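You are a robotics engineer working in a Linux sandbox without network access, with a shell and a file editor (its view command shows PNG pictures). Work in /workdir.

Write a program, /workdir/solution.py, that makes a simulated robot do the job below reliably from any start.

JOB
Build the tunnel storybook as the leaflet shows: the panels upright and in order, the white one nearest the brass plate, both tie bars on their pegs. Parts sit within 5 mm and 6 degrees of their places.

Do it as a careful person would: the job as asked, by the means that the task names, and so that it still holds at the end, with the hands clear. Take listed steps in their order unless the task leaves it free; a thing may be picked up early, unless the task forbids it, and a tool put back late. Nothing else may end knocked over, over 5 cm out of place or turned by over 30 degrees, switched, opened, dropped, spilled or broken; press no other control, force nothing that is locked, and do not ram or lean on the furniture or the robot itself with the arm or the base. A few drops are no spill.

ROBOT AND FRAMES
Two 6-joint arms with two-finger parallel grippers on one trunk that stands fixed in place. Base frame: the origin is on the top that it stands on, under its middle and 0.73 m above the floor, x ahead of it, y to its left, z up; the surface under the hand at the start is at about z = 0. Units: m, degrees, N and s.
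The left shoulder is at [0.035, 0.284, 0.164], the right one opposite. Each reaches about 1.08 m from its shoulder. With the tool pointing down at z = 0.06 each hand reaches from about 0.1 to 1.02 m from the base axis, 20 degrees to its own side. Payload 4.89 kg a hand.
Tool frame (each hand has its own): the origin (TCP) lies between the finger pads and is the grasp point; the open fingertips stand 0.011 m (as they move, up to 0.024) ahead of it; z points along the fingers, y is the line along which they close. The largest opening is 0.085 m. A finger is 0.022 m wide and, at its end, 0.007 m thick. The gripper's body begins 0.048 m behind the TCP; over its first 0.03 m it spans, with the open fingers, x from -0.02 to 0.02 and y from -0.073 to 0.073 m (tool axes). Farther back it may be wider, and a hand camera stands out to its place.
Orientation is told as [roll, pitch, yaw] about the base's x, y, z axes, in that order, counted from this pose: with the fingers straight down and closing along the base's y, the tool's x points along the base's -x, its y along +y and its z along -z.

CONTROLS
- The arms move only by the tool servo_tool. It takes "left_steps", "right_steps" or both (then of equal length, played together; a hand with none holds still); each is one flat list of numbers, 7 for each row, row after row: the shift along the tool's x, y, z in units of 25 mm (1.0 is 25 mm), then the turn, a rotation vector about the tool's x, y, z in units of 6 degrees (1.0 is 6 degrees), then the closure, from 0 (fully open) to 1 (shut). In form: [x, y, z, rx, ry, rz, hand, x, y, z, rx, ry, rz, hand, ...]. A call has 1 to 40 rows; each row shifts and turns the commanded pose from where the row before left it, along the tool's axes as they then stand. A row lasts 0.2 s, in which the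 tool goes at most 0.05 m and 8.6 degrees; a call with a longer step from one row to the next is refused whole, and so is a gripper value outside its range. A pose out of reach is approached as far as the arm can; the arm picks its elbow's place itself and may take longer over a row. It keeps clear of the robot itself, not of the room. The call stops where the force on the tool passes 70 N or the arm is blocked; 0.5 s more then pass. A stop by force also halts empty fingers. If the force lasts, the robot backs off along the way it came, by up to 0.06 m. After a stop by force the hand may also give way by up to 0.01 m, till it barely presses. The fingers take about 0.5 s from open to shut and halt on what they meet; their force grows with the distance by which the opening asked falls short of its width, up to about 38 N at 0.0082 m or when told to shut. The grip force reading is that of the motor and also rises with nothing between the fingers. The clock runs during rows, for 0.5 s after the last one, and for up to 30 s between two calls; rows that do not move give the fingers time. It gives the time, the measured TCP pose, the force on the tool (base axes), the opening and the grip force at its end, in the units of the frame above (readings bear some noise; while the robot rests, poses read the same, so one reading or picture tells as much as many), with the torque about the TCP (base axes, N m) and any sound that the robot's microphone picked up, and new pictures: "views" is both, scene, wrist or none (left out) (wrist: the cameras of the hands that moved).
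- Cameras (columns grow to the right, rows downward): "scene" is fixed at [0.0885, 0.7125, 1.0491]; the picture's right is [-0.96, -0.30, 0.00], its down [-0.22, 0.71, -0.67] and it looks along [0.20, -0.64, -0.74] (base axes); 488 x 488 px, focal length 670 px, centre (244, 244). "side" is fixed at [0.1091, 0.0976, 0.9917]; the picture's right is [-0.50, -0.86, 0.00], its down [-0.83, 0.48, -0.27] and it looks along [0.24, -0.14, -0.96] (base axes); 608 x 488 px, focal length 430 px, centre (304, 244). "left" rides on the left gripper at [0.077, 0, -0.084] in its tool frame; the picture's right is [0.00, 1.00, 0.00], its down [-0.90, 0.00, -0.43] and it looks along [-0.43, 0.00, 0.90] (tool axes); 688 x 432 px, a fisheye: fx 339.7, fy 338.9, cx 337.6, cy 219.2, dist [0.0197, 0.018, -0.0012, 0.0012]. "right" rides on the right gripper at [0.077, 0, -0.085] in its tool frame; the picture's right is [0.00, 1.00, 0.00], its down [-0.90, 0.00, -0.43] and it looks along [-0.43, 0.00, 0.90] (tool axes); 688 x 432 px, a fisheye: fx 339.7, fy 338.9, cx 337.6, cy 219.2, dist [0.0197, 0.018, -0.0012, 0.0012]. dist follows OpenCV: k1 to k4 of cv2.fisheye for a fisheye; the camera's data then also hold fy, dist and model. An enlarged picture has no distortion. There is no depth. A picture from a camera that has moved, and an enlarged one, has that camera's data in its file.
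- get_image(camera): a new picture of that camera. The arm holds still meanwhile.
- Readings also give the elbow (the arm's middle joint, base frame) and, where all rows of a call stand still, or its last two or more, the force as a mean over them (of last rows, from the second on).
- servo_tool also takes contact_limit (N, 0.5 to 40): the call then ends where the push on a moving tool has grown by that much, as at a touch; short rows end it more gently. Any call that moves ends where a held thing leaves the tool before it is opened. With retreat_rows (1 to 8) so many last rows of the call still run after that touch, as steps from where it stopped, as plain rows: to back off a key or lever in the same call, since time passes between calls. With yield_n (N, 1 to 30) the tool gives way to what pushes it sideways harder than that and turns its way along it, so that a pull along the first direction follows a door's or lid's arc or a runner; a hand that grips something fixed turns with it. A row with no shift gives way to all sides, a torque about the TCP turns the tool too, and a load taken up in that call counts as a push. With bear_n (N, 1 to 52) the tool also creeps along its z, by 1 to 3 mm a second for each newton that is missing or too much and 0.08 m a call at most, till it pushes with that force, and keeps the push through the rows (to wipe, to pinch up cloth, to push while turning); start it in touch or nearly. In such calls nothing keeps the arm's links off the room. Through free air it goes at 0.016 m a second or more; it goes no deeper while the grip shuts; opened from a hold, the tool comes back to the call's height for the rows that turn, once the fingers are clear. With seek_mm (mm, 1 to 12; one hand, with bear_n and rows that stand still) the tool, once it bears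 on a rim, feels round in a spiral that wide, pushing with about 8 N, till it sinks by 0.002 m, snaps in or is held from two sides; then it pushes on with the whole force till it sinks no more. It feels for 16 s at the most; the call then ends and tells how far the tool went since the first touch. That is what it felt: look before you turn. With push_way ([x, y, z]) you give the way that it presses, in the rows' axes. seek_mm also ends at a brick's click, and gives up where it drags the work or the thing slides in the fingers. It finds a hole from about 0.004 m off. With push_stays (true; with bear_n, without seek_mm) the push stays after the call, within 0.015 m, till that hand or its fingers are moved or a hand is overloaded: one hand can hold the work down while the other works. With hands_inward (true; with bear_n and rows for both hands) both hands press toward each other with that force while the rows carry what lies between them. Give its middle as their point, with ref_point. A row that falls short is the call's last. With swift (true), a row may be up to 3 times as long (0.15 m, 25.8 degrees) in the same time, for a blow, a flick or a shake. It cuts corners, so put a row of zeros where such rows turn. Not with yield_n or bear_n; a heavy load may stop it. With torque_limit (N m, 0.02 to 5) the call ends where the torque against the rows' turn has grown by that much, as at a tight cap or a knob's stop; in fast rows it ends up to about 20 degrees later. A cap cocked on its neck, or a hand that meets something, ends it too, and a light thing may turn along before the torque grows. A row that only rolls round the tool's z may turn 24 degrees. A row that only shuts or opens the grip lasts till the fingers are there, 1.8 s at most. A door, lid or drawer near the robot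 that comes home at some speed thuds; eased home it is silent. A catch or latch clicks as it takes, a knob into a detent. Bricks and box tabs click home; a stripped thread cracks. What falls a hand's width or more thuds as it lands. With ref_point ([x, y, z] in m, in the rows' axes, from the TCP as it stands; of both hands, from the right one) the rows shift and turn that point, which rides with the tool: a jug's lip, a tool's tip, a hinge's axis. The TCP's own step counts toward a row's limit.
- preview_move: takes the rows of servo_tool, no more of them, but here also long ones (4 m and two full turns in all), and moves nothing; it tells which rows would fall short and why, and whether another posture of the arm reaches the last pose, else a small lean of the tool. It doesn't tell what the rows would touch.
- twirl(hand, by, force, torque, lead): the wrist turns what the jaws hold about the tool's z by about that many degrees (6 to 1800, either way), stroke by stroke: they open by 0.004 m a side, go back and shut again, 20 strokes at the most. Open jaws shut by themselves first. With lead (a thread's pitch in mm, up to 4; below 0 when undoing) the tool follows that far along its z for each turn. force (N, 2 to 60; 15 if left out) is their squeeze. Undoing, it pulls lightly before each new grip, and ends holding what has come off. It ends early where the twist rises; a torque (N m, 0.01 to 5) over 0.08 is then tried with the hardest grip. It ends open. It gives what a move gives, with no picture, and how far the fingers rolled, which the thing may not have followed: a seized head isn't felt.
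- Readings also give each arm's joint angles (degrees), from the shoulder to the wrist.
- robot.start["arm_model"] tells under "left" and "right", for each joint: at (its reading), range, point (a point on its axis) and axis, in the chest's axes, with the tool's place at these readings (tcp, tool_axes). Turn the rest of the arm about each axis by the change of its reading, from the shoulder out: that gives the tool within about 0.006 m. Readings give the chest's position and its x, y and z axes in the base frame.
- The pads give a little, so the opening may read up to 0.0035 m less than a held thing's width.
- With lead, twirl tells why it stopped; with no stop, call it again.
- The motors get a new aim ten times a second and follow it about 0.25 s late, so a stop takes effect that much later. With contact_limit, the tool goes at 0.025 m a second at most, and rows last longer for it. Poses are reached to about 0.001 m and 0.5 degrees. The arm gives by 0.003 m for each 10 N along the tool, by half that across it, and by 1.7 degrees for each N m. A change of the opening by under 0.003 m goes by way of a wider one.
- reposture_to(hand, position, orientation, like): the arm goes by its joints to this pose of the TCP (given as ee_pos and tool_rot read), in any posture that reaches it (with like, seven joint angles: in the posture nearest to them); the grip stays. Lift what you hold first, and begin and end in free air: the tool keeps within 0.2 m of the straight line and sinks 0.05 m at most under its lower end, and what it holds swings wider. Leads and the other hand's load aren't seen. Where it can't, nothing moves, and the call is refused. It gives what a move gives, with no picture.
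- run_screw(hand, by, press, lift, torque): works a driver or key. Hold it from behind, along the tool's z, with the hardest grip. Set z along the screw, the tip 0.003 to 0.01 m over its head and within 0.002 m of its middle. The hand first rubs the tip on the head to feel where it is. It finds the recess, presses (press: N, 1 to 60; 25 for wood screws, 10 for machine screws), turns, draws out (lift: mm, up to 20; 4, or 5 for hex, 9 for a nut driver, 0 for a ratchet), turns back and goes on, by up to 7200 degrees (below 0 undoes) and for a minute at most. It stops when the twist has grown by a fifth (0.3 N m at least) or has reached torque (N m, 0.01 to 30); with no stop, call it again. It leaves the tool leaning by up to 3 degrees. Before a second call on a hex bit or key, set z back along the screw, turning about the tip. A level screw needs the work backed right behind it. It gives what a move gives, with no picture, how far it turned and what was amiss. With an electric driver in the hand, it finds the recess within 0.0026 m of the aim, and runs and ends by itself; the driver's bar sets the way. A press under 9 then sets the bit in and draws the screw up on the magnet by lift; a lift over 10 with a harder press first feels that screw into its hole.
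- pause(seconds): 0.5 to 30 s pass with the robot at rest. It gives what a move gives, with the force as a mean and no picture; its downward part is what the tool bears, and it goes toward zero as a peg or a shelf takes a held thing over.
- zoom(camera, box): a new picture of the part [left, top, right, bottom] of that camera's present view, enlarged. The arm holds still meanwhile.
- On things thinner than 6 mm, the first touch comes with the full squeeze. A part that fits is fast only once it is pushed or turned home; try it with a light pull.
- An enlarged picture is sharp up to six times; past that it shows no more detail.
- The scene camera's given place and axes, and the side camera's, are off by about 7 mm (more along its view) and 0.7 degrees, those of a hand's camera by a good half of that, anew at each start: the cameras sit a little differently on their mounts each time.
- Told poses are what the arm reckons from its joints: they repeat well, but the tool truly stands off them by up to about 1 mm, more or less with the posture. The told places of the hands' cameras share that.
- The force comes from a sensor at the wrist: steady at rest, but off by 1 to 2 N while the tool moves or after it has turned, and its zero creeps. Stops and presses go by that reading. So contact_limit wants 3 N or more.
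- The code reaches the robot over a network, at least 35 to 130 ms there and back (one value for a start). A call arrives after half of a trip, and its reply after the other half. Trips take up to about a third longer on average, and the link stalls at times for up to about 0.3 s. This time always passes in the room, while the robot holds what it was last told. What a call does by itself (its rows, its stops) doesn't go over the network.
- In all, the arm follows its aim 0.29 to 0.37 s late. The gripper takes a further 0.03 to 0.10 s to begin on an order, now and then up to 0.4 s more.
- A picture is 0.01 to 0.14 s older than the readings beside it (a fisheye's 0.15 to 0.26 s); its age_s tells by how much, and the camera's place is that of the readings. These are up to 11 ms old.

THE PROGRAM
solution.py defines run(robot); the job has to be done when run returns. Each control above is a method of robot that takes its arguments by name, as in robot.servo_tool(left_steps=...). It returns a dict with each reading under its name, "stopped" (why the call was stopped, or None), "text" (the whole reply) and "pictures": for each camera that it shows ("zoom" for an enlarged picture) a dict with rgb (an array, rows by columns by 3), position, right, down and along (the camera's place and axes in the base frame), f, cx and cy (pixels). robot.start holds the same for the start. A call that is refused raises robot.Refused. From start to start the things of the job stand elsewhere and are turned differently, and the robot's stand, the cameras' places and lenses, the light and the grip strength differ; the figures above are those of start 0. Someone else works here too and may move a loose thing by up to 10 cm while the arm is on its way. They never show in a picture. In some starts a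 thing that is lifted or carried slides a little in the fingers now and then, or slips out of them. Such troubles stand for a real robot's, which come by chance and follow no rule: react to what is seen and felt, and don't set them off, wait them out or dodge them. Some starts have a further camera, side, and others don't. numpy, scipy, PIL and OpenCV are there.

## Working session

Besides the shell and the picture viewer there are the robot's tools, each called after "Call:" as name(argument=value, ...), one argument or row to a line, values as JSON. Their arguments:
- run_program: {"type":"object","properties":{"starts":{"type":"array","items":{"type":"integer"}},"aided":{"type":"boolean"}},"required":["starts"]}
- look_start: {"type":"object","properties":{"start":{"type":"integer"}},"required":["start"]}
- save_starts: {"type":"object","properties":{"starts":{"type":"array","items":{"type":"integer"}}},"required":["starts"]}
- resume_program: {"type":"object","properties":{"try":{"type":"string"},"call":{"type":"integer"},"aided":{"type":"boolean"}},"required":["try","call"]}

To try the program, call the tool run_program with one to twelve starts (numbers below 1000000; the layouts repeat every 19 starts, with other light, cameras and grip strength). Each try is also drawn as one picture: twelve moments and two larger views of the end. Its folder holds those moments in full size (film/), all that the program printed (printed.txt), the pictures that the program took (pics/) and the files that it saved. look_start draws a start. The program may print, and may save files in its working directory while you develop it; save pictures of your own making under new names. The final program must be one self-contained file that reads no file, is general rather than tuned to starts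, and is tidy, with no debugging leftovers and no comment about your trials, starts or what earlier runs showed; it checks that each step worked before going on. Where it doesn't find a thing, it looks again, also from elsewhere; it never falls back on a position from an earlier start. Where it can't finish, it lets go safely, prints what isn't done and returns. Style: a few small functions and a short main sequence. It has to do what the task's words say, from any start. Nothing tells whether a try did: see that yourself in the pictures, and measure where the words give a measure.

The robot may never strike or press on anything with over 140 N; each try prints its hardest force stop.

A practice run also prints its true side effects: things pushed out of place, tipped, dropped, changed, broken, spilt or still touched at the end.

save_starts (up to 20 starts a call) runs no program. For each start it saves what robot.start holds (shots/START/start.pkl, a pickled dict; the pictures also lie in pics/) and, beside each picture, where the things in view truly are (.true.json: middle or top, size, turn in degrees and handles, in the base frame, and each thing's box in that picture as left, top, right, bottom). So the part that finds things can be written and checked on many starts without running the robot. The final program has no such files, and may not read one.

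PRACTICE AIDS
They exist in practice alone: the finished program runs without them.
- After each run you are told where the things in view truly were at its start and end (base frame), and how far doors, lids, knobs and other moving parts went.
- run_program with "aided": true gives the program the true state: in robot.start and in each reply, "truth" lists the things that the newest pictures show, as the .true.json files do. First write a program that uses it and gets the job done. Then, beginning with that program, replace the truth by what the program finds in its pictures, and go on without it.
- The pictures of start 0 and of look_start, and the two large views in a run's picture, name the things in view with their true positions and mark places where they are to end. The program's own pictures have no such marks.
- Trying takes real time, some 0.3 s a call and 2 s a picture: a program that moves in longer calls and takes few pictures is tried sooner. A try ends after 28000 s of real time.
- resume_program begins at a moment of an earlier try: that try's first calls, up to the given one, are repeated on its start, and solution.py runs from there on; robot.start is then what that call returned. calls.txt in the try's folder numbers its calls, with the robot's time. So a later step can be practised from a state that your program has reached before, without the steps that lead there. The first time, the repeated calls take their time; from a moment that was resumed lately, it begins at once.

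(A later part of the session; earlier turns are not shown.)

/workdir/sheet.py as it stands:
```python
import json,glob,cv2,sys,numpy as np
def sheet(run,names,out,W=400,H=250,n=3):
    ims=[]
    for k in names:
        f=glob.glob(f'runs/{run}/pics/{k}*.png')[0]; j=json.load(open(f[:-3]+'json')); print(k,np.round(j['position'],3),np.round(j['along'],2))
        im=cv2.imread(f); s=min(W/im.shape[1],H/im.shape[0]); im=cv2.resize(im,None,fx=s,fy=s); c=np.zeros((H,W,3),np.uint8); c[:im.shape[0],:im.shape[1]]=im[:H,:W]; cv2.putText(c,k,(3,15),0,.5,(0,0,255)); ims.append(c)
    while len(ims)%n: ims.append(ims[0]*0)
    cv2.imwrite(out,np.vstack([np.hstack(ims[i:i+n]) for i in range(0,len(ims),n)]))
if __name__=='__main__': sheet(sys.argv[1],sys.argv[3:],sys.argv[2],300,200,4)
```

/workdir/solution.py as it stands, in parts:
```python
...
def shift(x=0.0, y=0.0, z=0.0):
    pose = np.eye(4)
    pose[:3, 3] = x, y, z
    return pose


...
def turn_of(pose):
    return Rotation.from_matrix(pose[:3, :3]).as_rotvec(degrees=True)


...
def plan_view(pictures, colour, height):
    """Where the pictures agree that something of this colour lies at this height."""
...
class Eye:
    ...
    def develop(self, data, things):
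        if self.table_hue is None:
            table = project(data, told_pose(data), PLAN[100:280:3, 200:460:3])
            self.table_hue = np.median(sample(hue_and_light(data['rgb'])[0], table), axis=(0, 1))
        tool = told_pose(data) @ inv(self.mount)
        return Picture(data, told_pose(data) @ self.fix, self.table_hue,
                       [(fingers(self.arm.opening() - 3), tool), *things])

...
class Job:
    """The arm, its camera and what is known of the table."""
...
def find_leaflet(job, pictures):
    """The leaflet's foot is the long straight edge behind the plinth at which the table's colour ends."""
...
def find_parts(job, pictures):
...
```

Call:
run_program(
  starts=[109,110,111,112,113,114,115,116,117,118,119,120],
)

```text
start 109: the program ran to its end; ended at 215 s after 109 calls; force stops 0; side effects: none; picture: runs/067_start109/film.png
truly, at the start (base frame, m): black pleated side middle [0.467, 0.091, 0.069], turned 170.0 degrees; black pleated side middle [0.488, -0.335, 0.069], turned -170.0 degrees; white painted panel middle [0.395, -0.351, 0.051], turned -80.0 degrees; green painted panel middle [0.285, 0.124, 0.051], turned -100.0 degrees; yellow painted panel middle [0.306, -0.366, 0.051], turned -80.0 degrees; teal painted panel middle [0.418, 0.1, 0.051], turned -100.0 degrees; pink painted panel middle [0.439, -0.343, 0.051], turned -80.0 degrees; blue painted panel middle [0.329, 0.116, 0.051], turned -100.0 degrees; red painted panel middle [0.35, -0.359, 0.051], turned -80.0 degrees; orange painted panel middle [0.373, 0.108, 0.051], turned -100.0 degrees; dark tie bar middle [0.228, -0.022, 0.005], turned -87.0 degrees; dark tie bar middle [0.522, -0.129, 0.005], turned -87.0 degrees; storybook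 leaflet middle [0.654, -0.121, 0.133], turned -89.0 degrees; slotted rack middle [0.381, 0.106, 0.01], turned -100.0 degrees; orange page flap middle [0.455, 0.37, 0.012], turned to -0.0 degrees (shut 180.0, open 0.0); brown front cover middle [0.54, 0.392, 0.014], turned -90.0 degrees
truly, at the end (base frame, m): black pleated side middle [0.467, 0.091, 0.069], turned 170.0 degrees; black pleated side middle [0.488, -0.335, 0.069], turned -170.0 degrees; white painted panel middle [0.395, -0.351, 0.051], turned -80.0 degrees; green painted panel middle [0.285, 0.124, 0.051], turned -100.0 degrees; yellow painted panel middle [0.306, -0.366, 0.051], turned -80.0 degrees; teal painted panel middle [0.418, 0.1, 0.051], turned -100.0 degrees; pink painted panel middle [0.439, -0.343, 0.051], turned -80.0 degrees; blue painted panel middle [0.329, 0.116, 0.051], turned -100.0 degrees; red painted panel middle [0.35, -0.359, 0.051], turned -80.0 degrees; orange painted panel middle [0.373, 0.108, 0.051], turned -100.0 degrees; dark tie bar middle [0.228, -0.022, 0.005], turned -87.0 degrees; dark tie bar middle [0.522, -0.129, 0.005], turned -87.0 degrees; slotted rack middle [0.403, -0.35, 0.01], turned -80.0 degrees; storybook leaflet middle [0.654, -0.121, 0.133], turned -89.0 degrees; dark wooden plinth middle [0.39, -0.112, 0.019], turned -90.0 degrees
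truly, parts that move: orange page flap turns from 180 (shut) to 0 (open) degrees: -0 at the start, -0 to -0 on the way, -0 at the end
Stopped: the left side was not found
Not in place: left side, right side, orange panel, red panel, blue panel, pink panel, teal panel, yellow panel, green panel, white panel, back tie bar, front tie bar

start 110: the program ran to its end; ended at 555 s after 276 calls; force stops 0; side effects: none; picture: runs/067_start110/film.png
truly, at the start (base frame, m): black pleated side middle [0.457, 0.197, 0.069], turned -180.0 degrees; black pleated side middle [0.411, -0.296, 0.069], turned 174.0 degrees; white painted panel middle [0.317, -0.287, 0.051], turned -96.0 degrees; green painted panel middle [0.273, 0.196, 0.051], turned -90.0 degrees; yellow painted panel middle [0.227, -0.278, 0.051], turned -96.0 degrees; teal painted panel middle [0.408, 0.196, 0.051], turned -90.0 degrees; pink painted panel middle [0.362, -0.291, 0.051], turned -96.0 degrees; blue painted panel middle [0.318, 0.196, 0.051], turned -90.0 degrees; red painted panel middle [0.272, -0.283, 0.051], turned -96.0 degrees; orange painted panel middle [0.363, 0.196, 0.051], turned -90.0 degrees; dark tie bar middle [0.095, 0.051, 0.005], turned 71.0 degrees; dark tie bar middle [0.474, -0.087, 0.005], turned -96.0 degrees; storybook leaflet middle [0.607, -0.095, 0.133], turned -89.0 degrees; brown front cover middle [0.49, 0.442, 0.014], turned -90.0 degrees; orange page flap middle [0.405, 0.42, 0.012], turned to -0.0 degrees (shut 180.0, open 0.0); binding leaflet middle [0.624, 0.713, 0.133], turned -90.0 degrees
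truly, at the end (base frame, m): black pleated side middle [0.341, -0.121, 0.076], turned 90.0 degrees; black pleated side middle [0.341, -0.004, 0.076], turned -90.0 degrees; white painted panel middle [0.281, -0.062, 0.078], turned -90.0 degrees; green painted panel middle [0.299, -0.063, 0.078], turned -90.0 degrees; yellow painted panel middle [0.316, -0.062, 0.078], turned -90.0 degrees; teal painted panel middle [0.333, -0.062, 0.078], turned -90.0 degrees; pink painted panel middle [0.349, -0.063, 0.078], turned -90.0 degrees; blue painted panel middle [0.367, -0.063, 0.078], turned -90.0 degrees; red painted panel middle [0.383, -0.063, 0.078], turned -90.0 degrees; orange painted panel middle [0.4, -0.063, 0.078], turned -90.0 degrees; dark tie bar middle [0.275, -0.063, 0.131], turned 90.0 degrees; dark tie bar middle [0.406, -0.062, 0.131], turned -90.0 degrees; dark wooden plinth middle [0.341, -0.063, 0.019], turned -90.0 degrees; slotted rack middle [0.327, -0.288, 0.01], turned -95.0 degrees; storybook leaflet middle [0.607, -0.095, 0.133], turned -89.0 degrees; slotted rack middle [0.372, 0.196, 0.01], turned -90.0 degrees
truly, parts that move: orange page flap turns from 180 (shut) to 0 (open) degrees: -0 at the start, -0 to -0 on the way, -0 at the end; purple page flap turns from 180 (shut) to 0 (open) degrees: -0 at the start, -0 to -0 on the way, -0 at the end
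white panel: stopped in row 8 (left hand): the held thing left the tool; the commanded pose is now the measured one
The storybook is built.

start 111: the program ran to its end; ended at 529 s after 667 calls; force stops 0; side effects: none; picture: runs/067_start111/film.png
truly, at the start (base frame, m): black pleated side middle [0.431, 0.191, 0.069], turned -164.0 degrees; black pleated side middle [0.433, -0.35, 0.069], turned 166.0 degrees; white painted panel middle [0.342, -0.326, 0.051], turned -104.0 degrees; green painted panel middle [0.253, 0.141, 0.051], turned -74.0 degrees; yellow painted panel middle [0.254, -0.304, 0.051], turned -104.0 degrees; teal painted panel middle [0.383, 0.178, 0.051], turned -74.0 degrees; pink painted panel middle [0.385, -0.337, 0.051], turned -104.0 degrees; blue painted panel middle [0.297, 0.154, 0.051], turned -74.0 degrees; red painted panel middle [0.298, -0.315, 0.051], turned -104.0 degrees; orange painted panel middle [0.34, 0.166, 0.051], turned -74.0 degrees; dark tie bar middle [0.191, -0.019, 0.005], turned -124.0 degrees; dark tie bar middle [0.145, -0.186, 0.005], turned 175.0 degrees; storybook leaflet middle [0.605, -0.14, 0.133], turned -93.0 degrees; slotted rack middle [0.348, 0.168, 0.01], turned -74.0 degrees; brown front cover middle [0.49, 0.442, 0.014], turned -90.0 degrees; orange page flap middle [0.405, 0.42, 0.012], turned to -0.0 degrees (shut 180.0, open 0.0)
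truly, at the end (base frame, m): black pleated side middle [0.341, -0.005, 0.076], turned -90.0 degrees; black pleated side middle [0.341, -0.121, 0.076], turned 90.0 degrees; white painted panel middle [0.282, -0.063, 0.078], turned -90.0 degrees; green painted panel middle [0.299, -0.063, 0.078], turned -90.0 degrees; yellow painted panel middle [0.316, -0.063, 0.078], turned -90.0 degrees; teal painted panel middle [0.333, -0.062, 0.078], turned -90.0 degrees; pink painted panel middle [0.35, -0.063, 0.078], turned -90.0 degrees; blue painted panel middle [0.366, -0.063, 0.078], turned -90.0 degrees; red painted panel middle [0.384, -0.063, 0.078], turned -90.0 degrees; orange painted panel middle [0.4, -0.063, 0.078], turned -90.0 degrees; dark tie bar middle [0.056, -0.254, 0.005], turned -15.0 degrees; dark tie bar middle [0.145, -0.186, 0.005], turned 175.0 degrees; slotted rack middle [0.351, -0.328, 0.01], turned -104.0 degrees; dark wooden plinth middle [0.341, -0.063, 0.019], turned -90.0 degrees
truly, parts that move: orange page flap turns from 180 (shut) to 0 (open) degrees: -0 at the start, -0 to -0 on the way, -0 at the end; purple page flap turns from 180 (shut) to 0 (open) degrees: -0 at the start, -0 to -0 on the way, -0 at the end
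back tie bar: the fingers closed to 0 mm instead of 14
Stopped: the hand cannot get at the back tie bar
Not in place: back tie bar, front tie bar

start 112: the program ran to its end; ended at 646 s after 297 calls; force stops 0; side effects: none; picture: runs/067_start112/film.png
truly, at the start (base frame, m): black pleated side middle [0.379, 0.166, 0.069], turned 165.0 degrees; black pleated side middle [0.394, -0.328, 0.069], turned 173.0 degrees; white painted panel middle [0.3, -0.317, 0.051], turned -97.0 degrees; green painted panel middle [0.201, 0.213, 0.051], turned -105.0 degrees; yellow painted panel middle [0.211, -0.305, 0.051], turned -97.0 degrees; teal painted panel middle [0.331, 0.178, 0.051], turned -105.0 degrees; pink painted panel middle [0.345, -0.322, 0.051], turned -97.0 degrees; blue painted panel middle [0.244, 0.201, 0.051], turned -105.0 degrees; red painted panel middle [0.256, -0.311, 0.051], turned -97.0 degrees; orange painted panel middle [0.288, 0.19, 0.051], turned -105.0 degrees; dark tie bar middle [0.135, 0.006, 0.005], turned -176.0 degrees; dark tie bar middle [0.479, 0.008, 0.005], turned -89.0 degrees; storybook leaflet middle [0.617, -0.018, 0.133], turned -89.0 degrees; brown front cover middle [0.49, 0.442, 0.014], turned -90.0 degrees; dark wooden plinth middle [0.34, -0.062, 0.019], turned -90.0 degrees; orange page flap middle [0.405, 0.42, 0.012], turned to -0.0 degrees (shut 180.0, open 0.0)
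truly, at the end (base frame, m): black pleated side middle [0.341, -0.121, 0.076], turned 90.0 degrees; black pleated side middle [0.341, -0.005, 0.076], turned -90.0 degrees; white painted panel middle [0.282, -0.063, 0.078], turned -90.0 degrees; green painted panel middle [0.299, -0.063, 0.078], turned -90.0 degrees; yellow painted panel middle [0.316, -0.063, 0.078], turned -90.0 degrees; teal painted panel middle [0.332, -0.063, 0.078], turned -90.0 degrees; pink painted panel middle [0.35, -0.063, 0.078], turned -90.0 degrees; blue painted panel middle [0.366, -0.064, 0.078], turned -90.0 degrees; red painted panel middle [0.383, -0.063, 0.078], turned -90.0 degrees; orange painted panel middle [0.4, -0.063, 0.078], turned -90.0 degrees; dark tie bar middle [0.406, -0.063, 0.131], turned -90.0 degrees; dark tie bar middle [0.276, -0.063, 0.131], turned -90.0 degrees; dark wooden plinth middle [0.341, -0.063, 0.019], turned -90.0 degrees; slotted rack middle [0.311, -0.318, 0.01], turned -97.0 degrees; slotted rack middle [0.298, 0.187, 0.01], turned -105.0 degrees; storybook leaflet middle [0.617, -0.018, 0.133], turned -89.0 degrees
truly, parts that move: orange page flap turns from 180 (shut) to 0 (open) degrees: -0 at the start, -0 to -0 on the way, -0 at the end; purple page flap turns from 180 (shut) to 0 (open) degrees: -0 at the start, -0 to -0 on the way, -0 at the end
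front tie bar: stopped in row 7 (left hand): the held thing left the tool; the commanded pose is now the measured one
The storybook is built.

start 113: the program ran to its end; ended at 542 s after 266 calls; force stops 0; side effects: none; picture: runs/067_start113/film.png
truly, at the start (base frame, m): black pleated side middle [0.401, 0.079, 0.069], turned -178.0 degrees; black pleated side middle [0.473, -0.36, 0.069], turned 171.0 degrees; white painted panel middle [0.379, -0.345, 0.051], turned -99.0 degrees; green painted panel middle [0.216, 0.074, 0.051], turned -88.0 degrees; yellow painted panel middle [0.291, -0.331, 0.051], turned -99.0 degrees; teal painted panel middle [0.351, 0.078, 0.051], turned -88.0 degrees; pink painted panel middle [0.424, -0.352, 0.051], turned -99.0 degrees; blue painted panel middle [0.261, 0.075, 0.051], turned -88.0 degrees; red painted panel middle [0.335, -0.338, 0.051], turned -99.0 degrees; orange painted panel middle [0.306, 0.076, 0.051], turned -88.0 degrees; dark tie bar middle [0.114, -0.102, 0.005], turned 61.0 degrees; dark tie bar middle [0.516, -0.12, 0.005], turned -89.0 degrees; storybook leaflet middle [0.657, -0.034, 0.133], turned -86.0 degrees; slotted rack middle [0.387, -0.346, 0.01], turned -99.0 degrees; orange page flap middle [0.455, 0.37, 0.012], turned to -0.0 degrees (shut 180.0, open 0.0); brown front cover middle [0.54, 0.393, 0.014], turned -90.0 degrees
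truly, at the end (base frame, m): black pleated side middle [0.391, -0.054, 0.076], turned -90.0 degrees; black pleated side middle [0.391, -0.171, 0.076], turned 90.0 degrees; white painted panel middle [0.331, -0.112, 0.078], turned -91.0 degrees; green painted panel middle [0.349, -0.113, 0.078], turned -90.0 degrees; yellow painted panel middle [0.366, -0.113, 0.078], turned -90.0 degrees; teal painted panel middle [0.383, -0.113, 0.078], turned -90.0 degrees; pink painted panel middle [0.4, -0.113, 0.078], turned -90.0 degrees; blue painted panel middle [0.417, -0.113, 0.078], turned -90.0 degrees; red painted panel middle [0.434, -0.113, 0.078], turned -90.0 degrees; orange painted panel middle [0.45, -0.113, 0.078], turned -90.0 degrees; dark tie bar middle [0.456, -0.113, 0.131], turned 90.0 degrees; dark tie bar middle [0.326, -0.112, 0.131], turned -90.0 degrees; dark wooden plinth middle [0.391, -0.113, 0.019], turned -90.0 degrees; slotted rack middle [0.315, 0.077, 0.01], turned -88.0 degrees; slotted rack middle [0.389, -0.346, 0.01], turned -99.0 degrees; storybook leaflet middle [0.657, -0.034, 0.133], turned -86.0 degrees
truly, parts that move: orange page flap turns from 180 (shut) to 0 (open) degrees: -0 at the start, -0 to -0 on the way, -0 at the end; purple page flap turns from 180 (shut) to 0 (open) degrees: -0 at the start, -0 to -0 on the way, -0 at the end
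The storybook is built.

start 114: the program ran to its end; ended at 550 s after 279 calls; force stops 0; side effects: none; picture: runs/067_start114/film.png
truly, at the start (base frame, m): black pleated side middle [0.457, 0.128, 0.069], turned 167.0 degrees; black pleated side middle [0.452, -0.294, 0.069], turned 176.0 degrees; white painted panel middle [0.357, -0.288, 0.051], turned -94.0 degrees; green painted panel middle [0.277, 0.169, 0.051], turned -103.0 degrees; yellow painted panel middle [0.268, -0.283, 0.051], turned -94.0 degrees; teal painted panel middle [0.409, 0.139, 0.051], turned -103.0 degrees; pink painted panel middle [0.402, -0.291, 0.051], turned -94.0 degrees; blue painted panel middle [0.321, 0.159, 0.051], turned -103.0 degrees; red painted panel middle [0.312, -0.286, 0.051], turned -94.0 degrees; orange painted panel middle [0.365, 0.149, 0.051], turned -103.0 degrees; dark tie bar middle [0.167, -0.347, 0.005], turned 80.0 degrees; dark tie bar middle [0.473, -0.094, 0.005], turned 80.0 degrees; storybook leaflet middle [0.624, -0.062, 0.133], turned -90.0 degrees; brown front cover middle [0.49, 0.442, 0.014], turned -90.0 degrees; orange page flap middle [0.405, 0.42, 0.012], turned to -0.0 degrees (shut 180.0, open 0.0); slotted rack middle [0.373, 0.147, 0.01], turned -103.0 degrees
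truly, at the end (base frame, m): black pleated side middle [0.34, -0.121, 0.076], turned 90.0 degrees; black pleated side middle [0.34, -0.005, 0.076], turned -90.0 degrees; white painted panel middle [0.281, -0.063, 0.078], turned -90.0 degrees; green painted panel middle [0.298, -0.063, 0.078], turned -90.0 degrees; yellow painted panel middle [0.315, -0.063, 0.078], turned -90.0 degrees; teal painted panel middle [0.332, -0.063, 0.078], turned -90.0 degrees; pink painted panel middle [0.349, -0.063, 0.078], turned -90.0 degrees; blue painted panel middle [0.366, -0.063, 0.078], turned -90.0 degrees; red painted panel middle [0.383, -0.063, 0.078], turned -90.0 degrees; orange painted panel middle [0.4, -0.063, 0.078], turned -90.0 degrees; dark tie bar middle [0.275, -0.063, 0.131], turned 90.0 degrees; dark tie bar middle [0.404, -0.063, 0.131], turned 90.0 degrees; dark wooden plinth middle [0.341, -0.063, 0.019], turned -90.0 degrees; slotted rack middle [0.372, 0.147, 0.01], turned -102.0 degrees; slotted rack middle [0.363, -0.289, 0.01], turned -94.0 degrees; storybook leaflet middle [0.624, -0.062, 0.133], turned -90.0 degrees
truly, parts that move: orange page flap turns from 180 (shut) to 0 (open) degrees: -0 at the start, -0 to -0 on the way, -0 at the end; purple page flap turns from 180 (shut) to 0 (open) degrees: -0 at the start, -0 to -0 on the way, -0 at the end
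The storybook is built.

start 115: the program ran to its end; ended at 559 s after 276 calls; force stops 0; side effects: none; picture: runs/067_start115/film.png
truly, at the start (base frame, m): black pleated side middle [0.501, 0.162, 0.069], turned -175.0 degrees; black pleated side middle [0.457, -0.307, 0.069], turned -176.0 degrees; white painted panel middle [0.362, -0.314, 0.051], turned -86.0 degrees; green painted panel middle [0.317, 0.146, 0.051], turned -85.0 degrees; yellow painted panel middle [0.272, -0.321, 0.051], turned -86.0 degrees; teal painted panel middle [0.452, 0.158, 0.051], turned -85.0 degrees; pink painted panel middle [0.407, -0.311, 0.051], turned -86.0 degrees; blue painted panel middle [0.362, 0.15, 0.051], turned -85.0 degrees; red painted panel middle [0.317, -0.317, 0.051], turned -86.0 degrees; orange painted panel middle [0.407, 0.154, 0.051], turned -85.0 degrees; dark tie bar middle [0.18, -0.067, 0.005], turned 81.0 degrees; dark tie bar middle [0.528, -0.055, 0.005], turned -93.0 degrees; storybook leaflet middle [0.671, -0.031, 0.133], turned -89.0 degrees; slotted rack middle [0.415, 0.155, 0.01], turned -85.0 degrees; slotted rack middle [0.37, -0.313, 0.01], turned -86.0 degrees; dark wooden plinth middle [0.39, -0.062, 0.019], turned -90.0 degrees
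truly, at the end (base frame, m): black pleated side middle [0.391, -0.121, 0.076], turned 90.0 degrees; black pleated side middle [0.391, -0.004, 0.076], turned -90.0 degrees; white painted panel middle [0.331, -0.062, 0.078], turned -90.0 degrees; green painted panel middle [0.349, -0.063, 0.078], turned -90.0 degrees; yellow painted panel middle [0.366, -0.063, 0.078], turned -90.0 degrees; teal painted panel middle [0.383, -0.062, 0.078], turned -90.0 degrees; pink painted panel middle [0.4, -0.062, 0.078], turned -90.0 degrees; blue painted panel middle [0.417, -0.062, 0.078], turned -90.0 degrees; red painted panel middle [0.433, -0.062, 0.078], turned -90.0 degrees; orange painted panel middle [0.45, -0.062, 0.078], turned -90.0 degrees; dark tie bar middle [0.325, -0.063, 0.131], turned 90.0 degrees; dark tie bar middle [0.455, -0.062, 0.131], turned -90.0 degrees; dark wooden plinth middle [0.391, -0.062, 0.019], turned -90.0 degrees; slotted rack middle [0.371, -0.313, 0.01], turned -86.0 degrees; slotted rack middle [0.411, 0.154, 0.01], turned -85.0 degrees; storybook leaflet middle [0.671, -0.031, 0.133], turned -89.0 degrees
truly, parts that move: purple page flap turns from 180 (shut) to 0 (open) degrees: -0 at the start, -0 to -0 on the way, -0 at the end; orange page flap turns from 180 (shut) to 0 (open) degrees: -0 at the start, -0 to -0 on the way, -0 at the end
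orange panel: stopped in row 8 (left hand): the held thing left the tool; the commanded pose is now the measured one
The storybook is built.

start 116: the program ran to its end; ended at 561 s after 266 calls; force stops 0; side effects: none; picture: runs/067_start116/film.png
truly, at the start (base frame, m): black pleated side middle [0.33, 0.039, 0.069], turned 177.0 degrees; black pleated side middle [0.403, -0.39, 0.069], turned -163.0 degrees; white painted panel middle [0.312, -0.417, 0.051], turned -73.0 degrees; green painted panel middle [0.146, 0.05, 0.051], turned -93.0 degrees; yellow painted panel middle [0.226, -0.442, 0.051], turned -73.0 degrees; teal painted panel middle [0.281, 0.042, 0.051], turned -93.0 degrees; pink painted panel middle [0.355, -0.404, 0.051], turned -73.0 degrees; blue painted panel middle [0.191, 0.047, 0.051], turned -93.0 degrees; red painted panel middle [0.269, -0.429, 0.051], turned -73.0 degrees; orange painted panel middle [0.236, 0.045, 0.051], turned -93.0 degrees; dark tie bar middle [0.096, -0.151, 0.005], turned -2.0 degrees; dark tie bar middle [0.419, -0.152, 0.005], turned -72.0 degrees; storybook leaflet middle [0.572, -0.192, 0.133], turned -92.0 degrees; slotted rack middle [0.244, 0.044, 0.01], turned -93.0 degrees; dark wooden plinth middle [0.29, -0.162, 0.019], turned -90.0 degrees; slotted rack middle [0.32, -0.414, 0.01], turned -73.0 degrees
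truly, at the end (base frame, m): black pleated side middle [0.291, -0.104, 0.076], turned -90.0 degrees; black pleated side middle [0.291, -0.221, 0.076], turned 90.0 degrees; white painted panel middle [0.231, -0.162, 0.078], turned -90.0 degrees; green painted panel middle [0.249, -0.162, 0.078], turned -90.0 degrees; yellow painted panel middle [0.266, -0.162, 0.078], turned -90.0 degrees; teal painted panel middle [0.283, -0.162, 0.078], turned -90.0 degrees; pink painted panel middle [0.3, -0.162, 0.078], turned -90.0 degrees; blue painted panel middle [0.316, -0.162, 0.078], turned -90.0 degrees; red painted panel middle [0.334, -0.162, 0.078], turned -90.0 degrees; orange painted panel middle [0.35, -0.162, 0.078], turned -90.0 degrees; dark tie bar middle [0.226, -0.161, 0.131], turned -90.0 degrees; dark tie bar middle [0.355, -0.161, 0.131], turned -90.0 degrees; dark wooden plinth middle [0.291, -0.162, 0.019], turned -90.0 degrees; slotted rack middle [0.245, 0.044, 0.01], turned -93.0 degrees; slotted rack middle [0.324, -0.414, 0.01], turned -73.0 degrees; storybook leaflet middle [0.572, -0.192, 0.133], turned -92.0 degrees
truly, parts that move: orange page flap turns from 180 (shut) to 0 (open) degrees: -0 at the start, -0 to -0 on the way, -0 at the end; purple page flap turns from 180 (shut) to 0 (open) degrees: -0 at the start, -0 to -0 on the way, -0 at the end
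The storybook is built.

start 117: the program ran to its end; ended at 612 s after 277 calls; force stops 0; side effects: none; picture: runs/067_start117/film.png
truly, at the start (base frame, m): black pleated side middle [0.514, 0.127, 0.069], turned 173.0 degrees; black pleated side middle [0.403, -0.319, 0.069], turned -156.0 degrees; white painted panel middle [0.316, -0.357, 0.051], turned -66.0 degrees; green painted panel middle [0.33, 0.149, 0.051], turned -97.0 degrees; yellow painted panel middle [0.234, -0.393, 0.051], turned -66.0 degrees; teal painted panel middle [0.464, 0.133, 0.051], turned -97.0 degrees; pink painted panel middle [0.357, -0.339, 0.051], turned -66.0 degrees; blue painted panel middle [0.375, 0.143, 0.051], turned -97.0 degrees; red painted panel middle [0.275, -0.375, 0.051], turned -66.0 degrees; orange painted panel middle [0.42, 0.138, 0.051], turned -97.0 degrees; dark tie bar middle [0.212, -0.079, 0.005], turned -179.0 degrees; dark tie bar middle [0.534, -0.178, 0.005], turned -92.0 degrees; storybook leaflet middle [0.674, -0.112, 0.133], turned -90.0 degrees; dark wooden plinth middle [0.39, -0.112, 0.019], turned -90.0 degrees; slotted rack middle [0.428, 0.137, 0.01], turned -97.0 degrees; orange page flap middle [0.455, 0.37, 0.012], turned to -0.0 degrees (shut 180.0, open 0.0)
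truly, at the end (base frame, m): black pleated side middle [0.391, -0.171, 0.076], turned 90.0 degrees; black pleated side middle [0.391, -0.054, 0.076], turned -90.0 degrees; white painted panel middle [0.332, -0.113, 0.078], turned -90.0 degrees; green painted panel middle [0.349, -0.113, 0.078], turned -90.0 degrees; yellow painted panel middle [0.366, -0.112, 0.078], turned -90.0 degrees; teal painted panel middle [0.383, -0.112, 0.078], turned -90.0 degrees; pink painted panel middle [0.4, -0.112, 0.078], turned -90.0 degrees; blue painted panel middle [0.417, -0.113, 0.078], turned -90.0 degrees; red painted panel middle [0.433, -0.113, 0.078], turned -90.0 degrees; orange painted panel middle [0.45, -0.113, 0.078], turned -90.0 degrees; dark tie bar middle [0.455, -0.113, 0.131], turned -90.0 degrees; dark tie bar middle [0.325, -0.112, 0.131], turned -90.0 degrees; dark wooden plinth middle [0.391, -0.113, 0.019], turned -90.0 degrees; slotted rack middle [0.325, -0.353, 0.01], turned -66.0 degrees; storybook leaflet middle [0.674, -0.112, 0.133], turned -90.0 degrees; slotted rack middle [0.428, 0.137, 0.01], turned -96.0 degrees
truly, parts that move: orange page flap turns from 180 (shut) to 0 (open) degrees: -0 at the start, -0 to -0 on the way, -0 at the end; purple page flap turns from 180 (shut) to 0 (open) degrees: -0 at the start, -0 to -0 on the way, -0 at the end
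back tie bar: the fingers closed to 0 mm instead of 14
The storybook is built.

start 118: the program ran to its end; ended at 658 s after 333 calls; force stops 0; side effects: none; picture: runs/067_start118/film.png
truly, at the start (base frame, m): black pleated side middle [0.421, 0.22, 0.069], turned -149.0 degrees; black pleated side middle [0.51, -0.306, 0.069], turned 173.0 degrees; white painted panel middle [0.416, -0.294, 0.051], turned -97.0 degrees; green painted panel middle [0.262, 0.126, 0.051], turned -59.0 degrees; yellow painted panel middle [0.326, -0.283, 0.051], turned -97.0 degrees; teal painted panel middle [0.378, 0.195, 0.051], turned -59.0 degrees; pink painted panel middle [0.46, -0.3, 0.051], turned -97.0 degrees; blue painted panel middle [0.301, 0.149, 0.051], turned -59.0 degrees; red painted panel middle [0.371, -0.288, 0.051], turned -97.0 degrees; orange painted panel middle [0.34, 0.172, 0.051], turned -59.0 degrees; dark tie bar middle [0.175, -0.317, 0.005], turned -154.0 degrees; dark tie bar middle [0.524, -0.079, 0.005], turned -103.0 degrees; storybook leaflet middle [0.672, -0.067, 0.133], turned -90.0 degrees; slotted rack middle [0.424, -0.295, 0.01], turned -97.0 degrees; dark wooden plinth middle [0.39, -0.062, 0.019], turned -90.0 degrees; brown front cover middle [0.54, 0.442, 0.014], turned -90.0 degrees
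truly, at the end (base frame, m): black pleated side middle [0.391, -0.004, 0.076], turned -90.0 degrees; black pleated side middle [0.391, -0.121, 0.076], turned 90.0 degrees; white painted panel middle [0.332, -0.063, 0.078], turned -90.0 degrees; green painted panel middle [0.348, -0.063, 0.078], turned -90.0 degrees; yellow painted panel middle [0.366, -0.063, 0.078], turned -90.0 degrees; teal painted panel middle [0.383, -0.062, 0.078], turned -90.0 degrees; pink painted panel middle [0.4, -0.063, 0.078], turned -90.0 degrees; blue painted panel middle [0.416, -0.062, 0.078], turned -90.0 degrees; red painted panel middle [0.433, -0.063, 0.078], turned -90.0 degrees; orange painted panel middle [0.45, -0.063, 0.078], turned -90.0 degrees; dark tie bar middle [0.326, -0.063, 0.131], turned -90.0 degrees; dark tie bar middle [0.456, -0.063, 0.131], turned -90.0 degrees; dark wooden plinth middle [0.391, -0.063, 0.019], turned -90.0 degrees; slotted rack middle [0.427, -0.296, 0.01], turned -97.0 degrees; slotted rack middle [0.347, 0.176, 0.01], turned -59.0 degrees; storybook leaflet middle [0.672, -0.067, 0.133], turned -90.0 degrees
truly, parts that move: purple page flap turns from 180 (shut) to 0 (open) degrees: -0 at the start, -0 to -0 on the way, -0 at the end; orange page flap turns from 180 (shut) to 0 (open) degrees: -0 at the start, -0 to -0 on the way, -0 at the end
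The storybook is built.

start 119: the program ran to its end; ended at 509 s after 245 calls; force stops 0; side effects: none; picture: runs/067_start119/film.png
truly, at the start (base frame, m): black pleated side middle [0.424, 0.15, 0.069], turned -178.0 degrees; black pleated side middle [0.441, -0.252, 0.069], turned -166.0 degrees; white painted panel middle [0.349, -0.275, 0.051], turned -76.0 degrees; green painted panel middle [0.24, 0.143, 0.051], turned -88.0 degrees; yellow painted panel middle [0.261, -0.296, 0.051], turned -76.0 degrees; teal painted panel middle [0.375, 0.148, 0.051], turned -88.0 degrees; pink painted panel middle [0.393, -0.264, 0.051], turned -76.0 degrees; blue painted panel middle [0.285, 0.145, 0.051], turned -88.0 degrees; red painted panel middle [0.305, -0.285, 0.051], turned -76.0 degrees; orange painted panel middle [0.33, 0.147, 0.051], turned -88.0 degrees; dark tie bar middle [0.134, -0.261, 0.005], turned 61.0 degrees; dark tie bar middle [0.143, -0.025, 0.005], turned 98.0 degrees; storybook leaflet middle [0.608, -0.098, 0.133], turned -88.0 degrees; brown front cover middle [0.49, 0.442, 0.014], turned -90.0 degrees; orange page flap middle [0.405, 0.42, 0.012], turned to -0.0 degrees (shut 180.0, open 0.0); dark wooden plinth middle [0.34, -0.062, 0.019], turned -90.0 degrees
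truly, at the end (base frame, m): black pleated side middle [0.341, -0.004, 0.076], turned -90.0 degrees; black pleated side middle [0.341, -0.121, 0.076], turned 90.0 degrees; white painted panel middle [0.281, -0.062, 0.078], turned -90.0 degrees; green painted panel middle [0.299, -0.062, 0.078], turned -90.0 degrees; yellow painted panel middle [0.316, -0.062, 0.078], turned -90.0 degrees; teal painted panel middle [0.333, -0.062, 0.078], turned -90.0 degrees; pink painted panel middle [0.35, -0.063, 0.078], turned -90.0 degrees; blue painted panel middle [0.367, -0.063, 0.078], turned -90.0 degrees; red painted panel middle [0.384, -0.062, 0.078], turned -90.0 degrees; orange painted panel middle [0.4, -0.063, 0.078], turned -90.0 degrees; dark tie bar middle [0.275, -0.063, 0.131], turned 90.0 degrees; dark tie bar middle [0.405, -0.063, 0.131], turned 90.0 degrees; dark wooden plinth middle [0.341, -0.063, 0.019], turned -90.0 degrees; slotted rack middle [0.356, -0.273, 0.01], turned -77.0 degrees; slotted rack middle [0.336, 0.147, 0.01], turned -88.0 degrees; storybook leaflet middle [0.608, -0.098, 0.133], turned -88.0 degrees
truly, parts that move: orange page flap turns from 180 (shut) to 0 (open) degrees: -0 at the start, -0 to -0 on the way, -0 at the end; purple page flap turns from 180 (shut) to 0 (open) degrees: -0 at the start, -0 to -0 on the way, -0 at the end
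The storybook is built.

start 120: the program ran to its end; ended at 573 s after 276 calls; force stops 0; side effects: none; picture: runs/067_start120/film.png
truly, at the start (base frame, m): black pleated side middle [0.368, 0.201, 0.069], turned -150.0 degrees; black pleated side middle [0.389, -0.282, 0.069], turned -176.0 degrees; white painted panel middle [0.294, -0.288, 0.051], turned -86.0 degrees; green painted panel middle [0.207, 0.109, 0.051], turned -60.0 degrees; yellow painted panel middle [0.205, -0.294, 0.051], turned -86.0 degrees; teal painted panel middle [0.324, 0.176, 0.051], turned -60.0 degrees; pink painted panel middle [0.339, -0.285, 0.051], turned -86.0 degrees; blue painted panel middle [0.246, 0.131, 0.051], turned -60.0 degrees; red painted panel middle [0.249, -0.291, 0.051], turned -86.0 degrees; orange painted panel middle [0.285, 0.154, 0.051], turned -60.0 degrees; dark tie bar middle [0.162, -0.086, 0.005], turned 151.0 degrees; dark tie bar middle [0.475, -0.056, 0.005], turned -98.0 degrees; storybook leaflet middle [0.617, 0.008, 0.133], turned -89.0 degrees; brown front cover middle [0.49, 0.442, 0.014], turned -90.0 degrees; orange page flap middle [0.405, 0.42, 0.012], turned to -0.0 degrees (shut 180.0, open 0.0); dark wooden plinth middle [0.34, -0.062, 0.019], turned -90.0 degrees
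truly, at the end (base frame, m): black pleated side middle [0.34, -0.121, 0.076], turned 90.0 degrees; black pleated side middle [0.34, -0.004, 0.076], turned -90.0 degrees; white painted panel middle [0.281, -0.063, 0.078], turned -90.0 degrees; green painted panel middle [0.298, -0.063, 0.078], turned -90.0 degrees; yellow painted panel middle [0.315, -0.062, 0.078], turned -90.0 degrees; teal painted panel middle [0.332, -0.062, 0.078], turned -90.0 degrees; pink painted panel middle [0.349, -0.062, 0.078], turned -90.0 degrees; blue painted panel middle [0.366, -0.062, 0.078], turned -90.0 degrees; red painted panel middle [0.383, -0.062, 0.078], turned -90.0 degrees; orange painted panel middle [0.4, -0.062, 0.078], turned -90.0 degrees; dark tie bar middle [0.275, -0.062, 0.131], turned 90.0 degrees; dark tie bar middle [0.404, -0.063, 0.131], turned -90.0 degrees; dark wooden plinth middle [0.341, -0.062, 0.019], turned -90.0 degrees; slotted rack middle [0.302, -0.288, 0.01], turned -86.0 degrees; slotted rack middle [0.292, 0.157, 0.01], turned -60.0 degrees; storybook leaflet middle [0.617, 0.008, 0.133], turned -89.0 degrees
truly, parts that move: orange page flap turns from 180 (shut) to 0 (open) degrees: -0 at the start, -0 to -0 on the way, -0 at the end; purple page flap turns from 180 (shut) to 0 (open) degrees: -0 at the start, -0 to -0 on the way, -0 at the end
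red panel: stopped in row 8 (left hand): the held thing left the tool; the commanded pose is now the measured one
The storybook is built.
```

```bash
cd /workdir; ls runs/067_start109/pics | grep png | tr '\n' ' '; python sheet.py 067_start109 a.png $(ls runs/067_start109/pics | grep png | grep -v '^000' | cut -c1-3 | head -20) | tail -7
```

```text
000_left.png 000_right.png 000_scene.png 000_side.png 007_left.png 010_left.png 014_left.png 017_left.png 021_left.png 023_zoom.png 026_zoom.png 028_zoom.png 031_zoom.png 033_zoom.png 036_zoom.png 038_zoom.png 040_zoom.png 044_zoom.png 047_zoom.png 052_left.png 056_left.png 059_left.png 062_left.png 066_left.png 070_zoom.png 073_zoom.png 077_zoom.png 080_zoom.png 083_zoom.png 087_zoom.png 092_left.png 096_left.png 099_left.png 102_left.png 105_left.png 109_zoom.png 112_zoom.png 115_zoom.png 119_zoom.png 122_zoom.png 126_zoom.png 044 [ 0.443 -0.215  0.339] [ 0.15 -0.4  -0.9 ]
047 [ 0.433 -0.188  0.329] [ 0.2  -0.51 -0.83]
052 [0.386 0.15  0.501] [ 0.18  0.   -0.98]
056 [0.231 0.02  0.452] [ 0.34 -0.   -0.94]
059 [ 0.312 -0.12   0.471] [-0.04  0.   -1.  ]
062 [ 0.238 -0.25   0.417] [ 0.27 -0.   -0.96]
066 [ 0.428 -0.119  0.432] [ 0.18 -0.   -0.98]
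```

View /workdir/a.png

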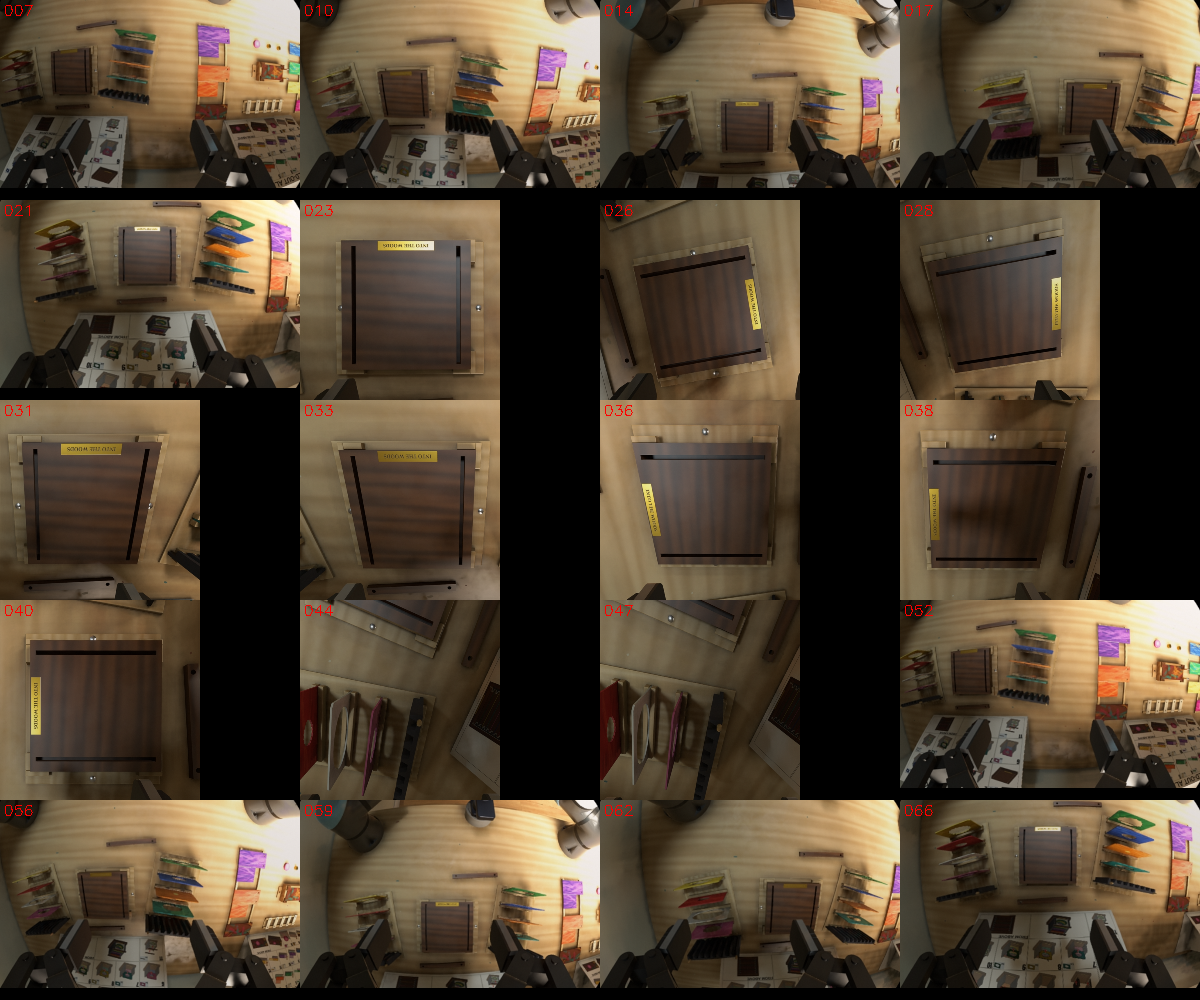

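```bash
cd /workdir && cat runs/067_start109/pics/007_left.json | tr -d ' \n' | cut -c1-500; echo; cat t_side.py | head -40; cat > t109.py <<'E'
import json,glob,pickle,sys,cv2,numpy as np
from solution import *
def load(run,n):
    f=glob.glob(f'runs/{run}/pics/{n}_*.json')[0]; d=json.load(open(f)); d['rgb']=cv2.imread(f[:-4]+'png')[...,::-1].copy(); return d
class R: start=pickle.load(open(glob.glob('shots/*/start.pkl')[0],'rb'))
job=Job(R); pics=[job.eye.develop(load('067_start109',n),[]) for n in ('007','010','014','017','021')]
print(job.eye.table_hue)
job.plinth.pose=shift(.39,-.112,.032); job.leaflet=find_leaflet(job,pics); print('leaflet',job.leaflet[:3,3],turn_of(job.leaflet))
find_parts(job,pics)
for p in job.parts: print(p.name,[(np.round(g[:2,3],3).tolist(),round(turn_of(g)[2])) for g in p.guesses])
ims=[plan_view(pics,c,h) for c,h in (('table',0),('black',.114),('brown',.008))]
cv2.imwrite('a.png',np.uint8(np.clip(np.hstack(ims),0,1)*255))
E
python t109.py
```

```text
{"position":[0.3875,0.1498,0.5024],"right":[-0.0,1.0,0.0018],"down":[0.9838,-0.0003,0.1793],"along":[0.1793,0.0018,-0.9838],"f":339.7,"cx":337.6,"cy":219.2,"fy":338.9,"dist":[0.0197,0.018,-0.0012,0.0012],"model":"fisheye","age_s":0.194}

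import glob,re,numpy as np
np.set_printoptions(precision=2,suppress=True,linewidth=200)
V=lambda s:np.array([float(x) for x in s.split()])
rows=[]
for f in sorted(glob.glob('runs/0*/o.txt')):
    n=int(f[5:8])
    if n<16 or n in(43,46): continue
    P=None;name=None
    for l in open(f):
        b=re.findall(r'\[([^\]]*)\]',l)
        if l.startswith(' calib') and len(b)==2: P=V(b[1])
        elif l.startswith('#'): name=l.split()[2] if 'side' in l else None; seen=held=None; g=V(b[0])[2] if b else 0
        elif name and P is not None:
            if l.startswith('  seen') and b and seen is None: seen=V(b[0])
            if l.startswith('  grip'): g=V(b[0])[2]
            if l.startswith('  held') and len(b)==2 and held is None: held,err=V(b[0]),V(b[1])
            if l.startswith('  touch') and held is not None:
                s=-1 if name=='left' else 1
                rows.append([n,int(re.search(r'start(\d+)',f)[1])%19,s,g,P[0],P[1],s*err[0],s*err[1],s*held[0],held[1],float(l.split()[2]),seen[0]*s]); name=None
R=np.array(rows); print(len(R))
print('plinth err',R[:,4:6].mean(0),R[:,4:6].std(0))
for s in(-1,1):
  for g in(-1,1):
    r=R[(R[:,2]==s)&(R[:,3]==g)]
    if len(r):
        e=r[:,4:6]-r[:,6:8]; q=abs(r[:,9])<2.5; e0=(e[:,0]+r[:,8])[q]
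        print(s,g,len(r),'aim err',e.mean(0),e.std(0),'| x without held: %.2f %.2f'%(e0.mean(),e0.std()),'| held x %.2f %.2f'%(r[q,8].mean(),r[q,8].std()),'| in-hand err',r[:,6:8].mean(0),r[:,6:8].std(0),'rim',(r[:,10]>22).sum())
q=abs(R[:,9])<2.5
for k in(0,.25,.5,.75,1): e=(R[:,4]-R[:,6]+(1-k)*R[:,8])[q]; print(k,np.sqrt((e**2).mean()).round(2))
print(np.c_[R[:,:4],R[:,4:6]-R[:,6:8],R[:,8:11]][R[:,10]>22])
[ 0.20567903 -0.32800046]
leaflet [ 0.49  -0.356  0.   ] [19.8812999  23.27801136 96.95989538]
left side [([0.466, -0.278], 111), ([0.49, -0.428], 87), ([0.47, -0.348], 120)]
right side [([0.472, -0.344], 117), ([0.49, -0.428], 87), ([0.122, 0.27], 114)]
orange panel [([0.372, 0.102], 81), ([0.016, -0.152], 90), ([0.01, -0.248], 84)]
red panel [([0.35, -0.362], 99), ([0.34, -0.268], 93), ([0.368, -0.456], 102)]
blue panel [([0.328, 0.11], 81), ([0.394, -0.356], 99), ([0.008, -0.012], 96)]
pink panel [([0.44, -0.348], 99), ([0.426, -0.254], 96), ([0.412, -0.274], 120)]
teal panel [([0.412, 0.064], 81), ([0.388, 0.016], 63)]
yellow panel [([0.306, -0.37], 99)]
green panel [([0.284, 0.12], 81), ([0.274, 0.026], 87), ([0.408, 0.088], 75)]
white panel [([0.394, -0.356], 99), ([0.084, -0.026], 105), ([0.074, -0.052], 87)]
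back tie bar [([0.226, -0.028], 93), ([0.252, -0.122], 114), ([0.222, 0.092], 90)]
front tie bar [([0.008, 0.002], 81), ([0.392, 0.184], 75), ([0.32, -0.204], 75)]
```

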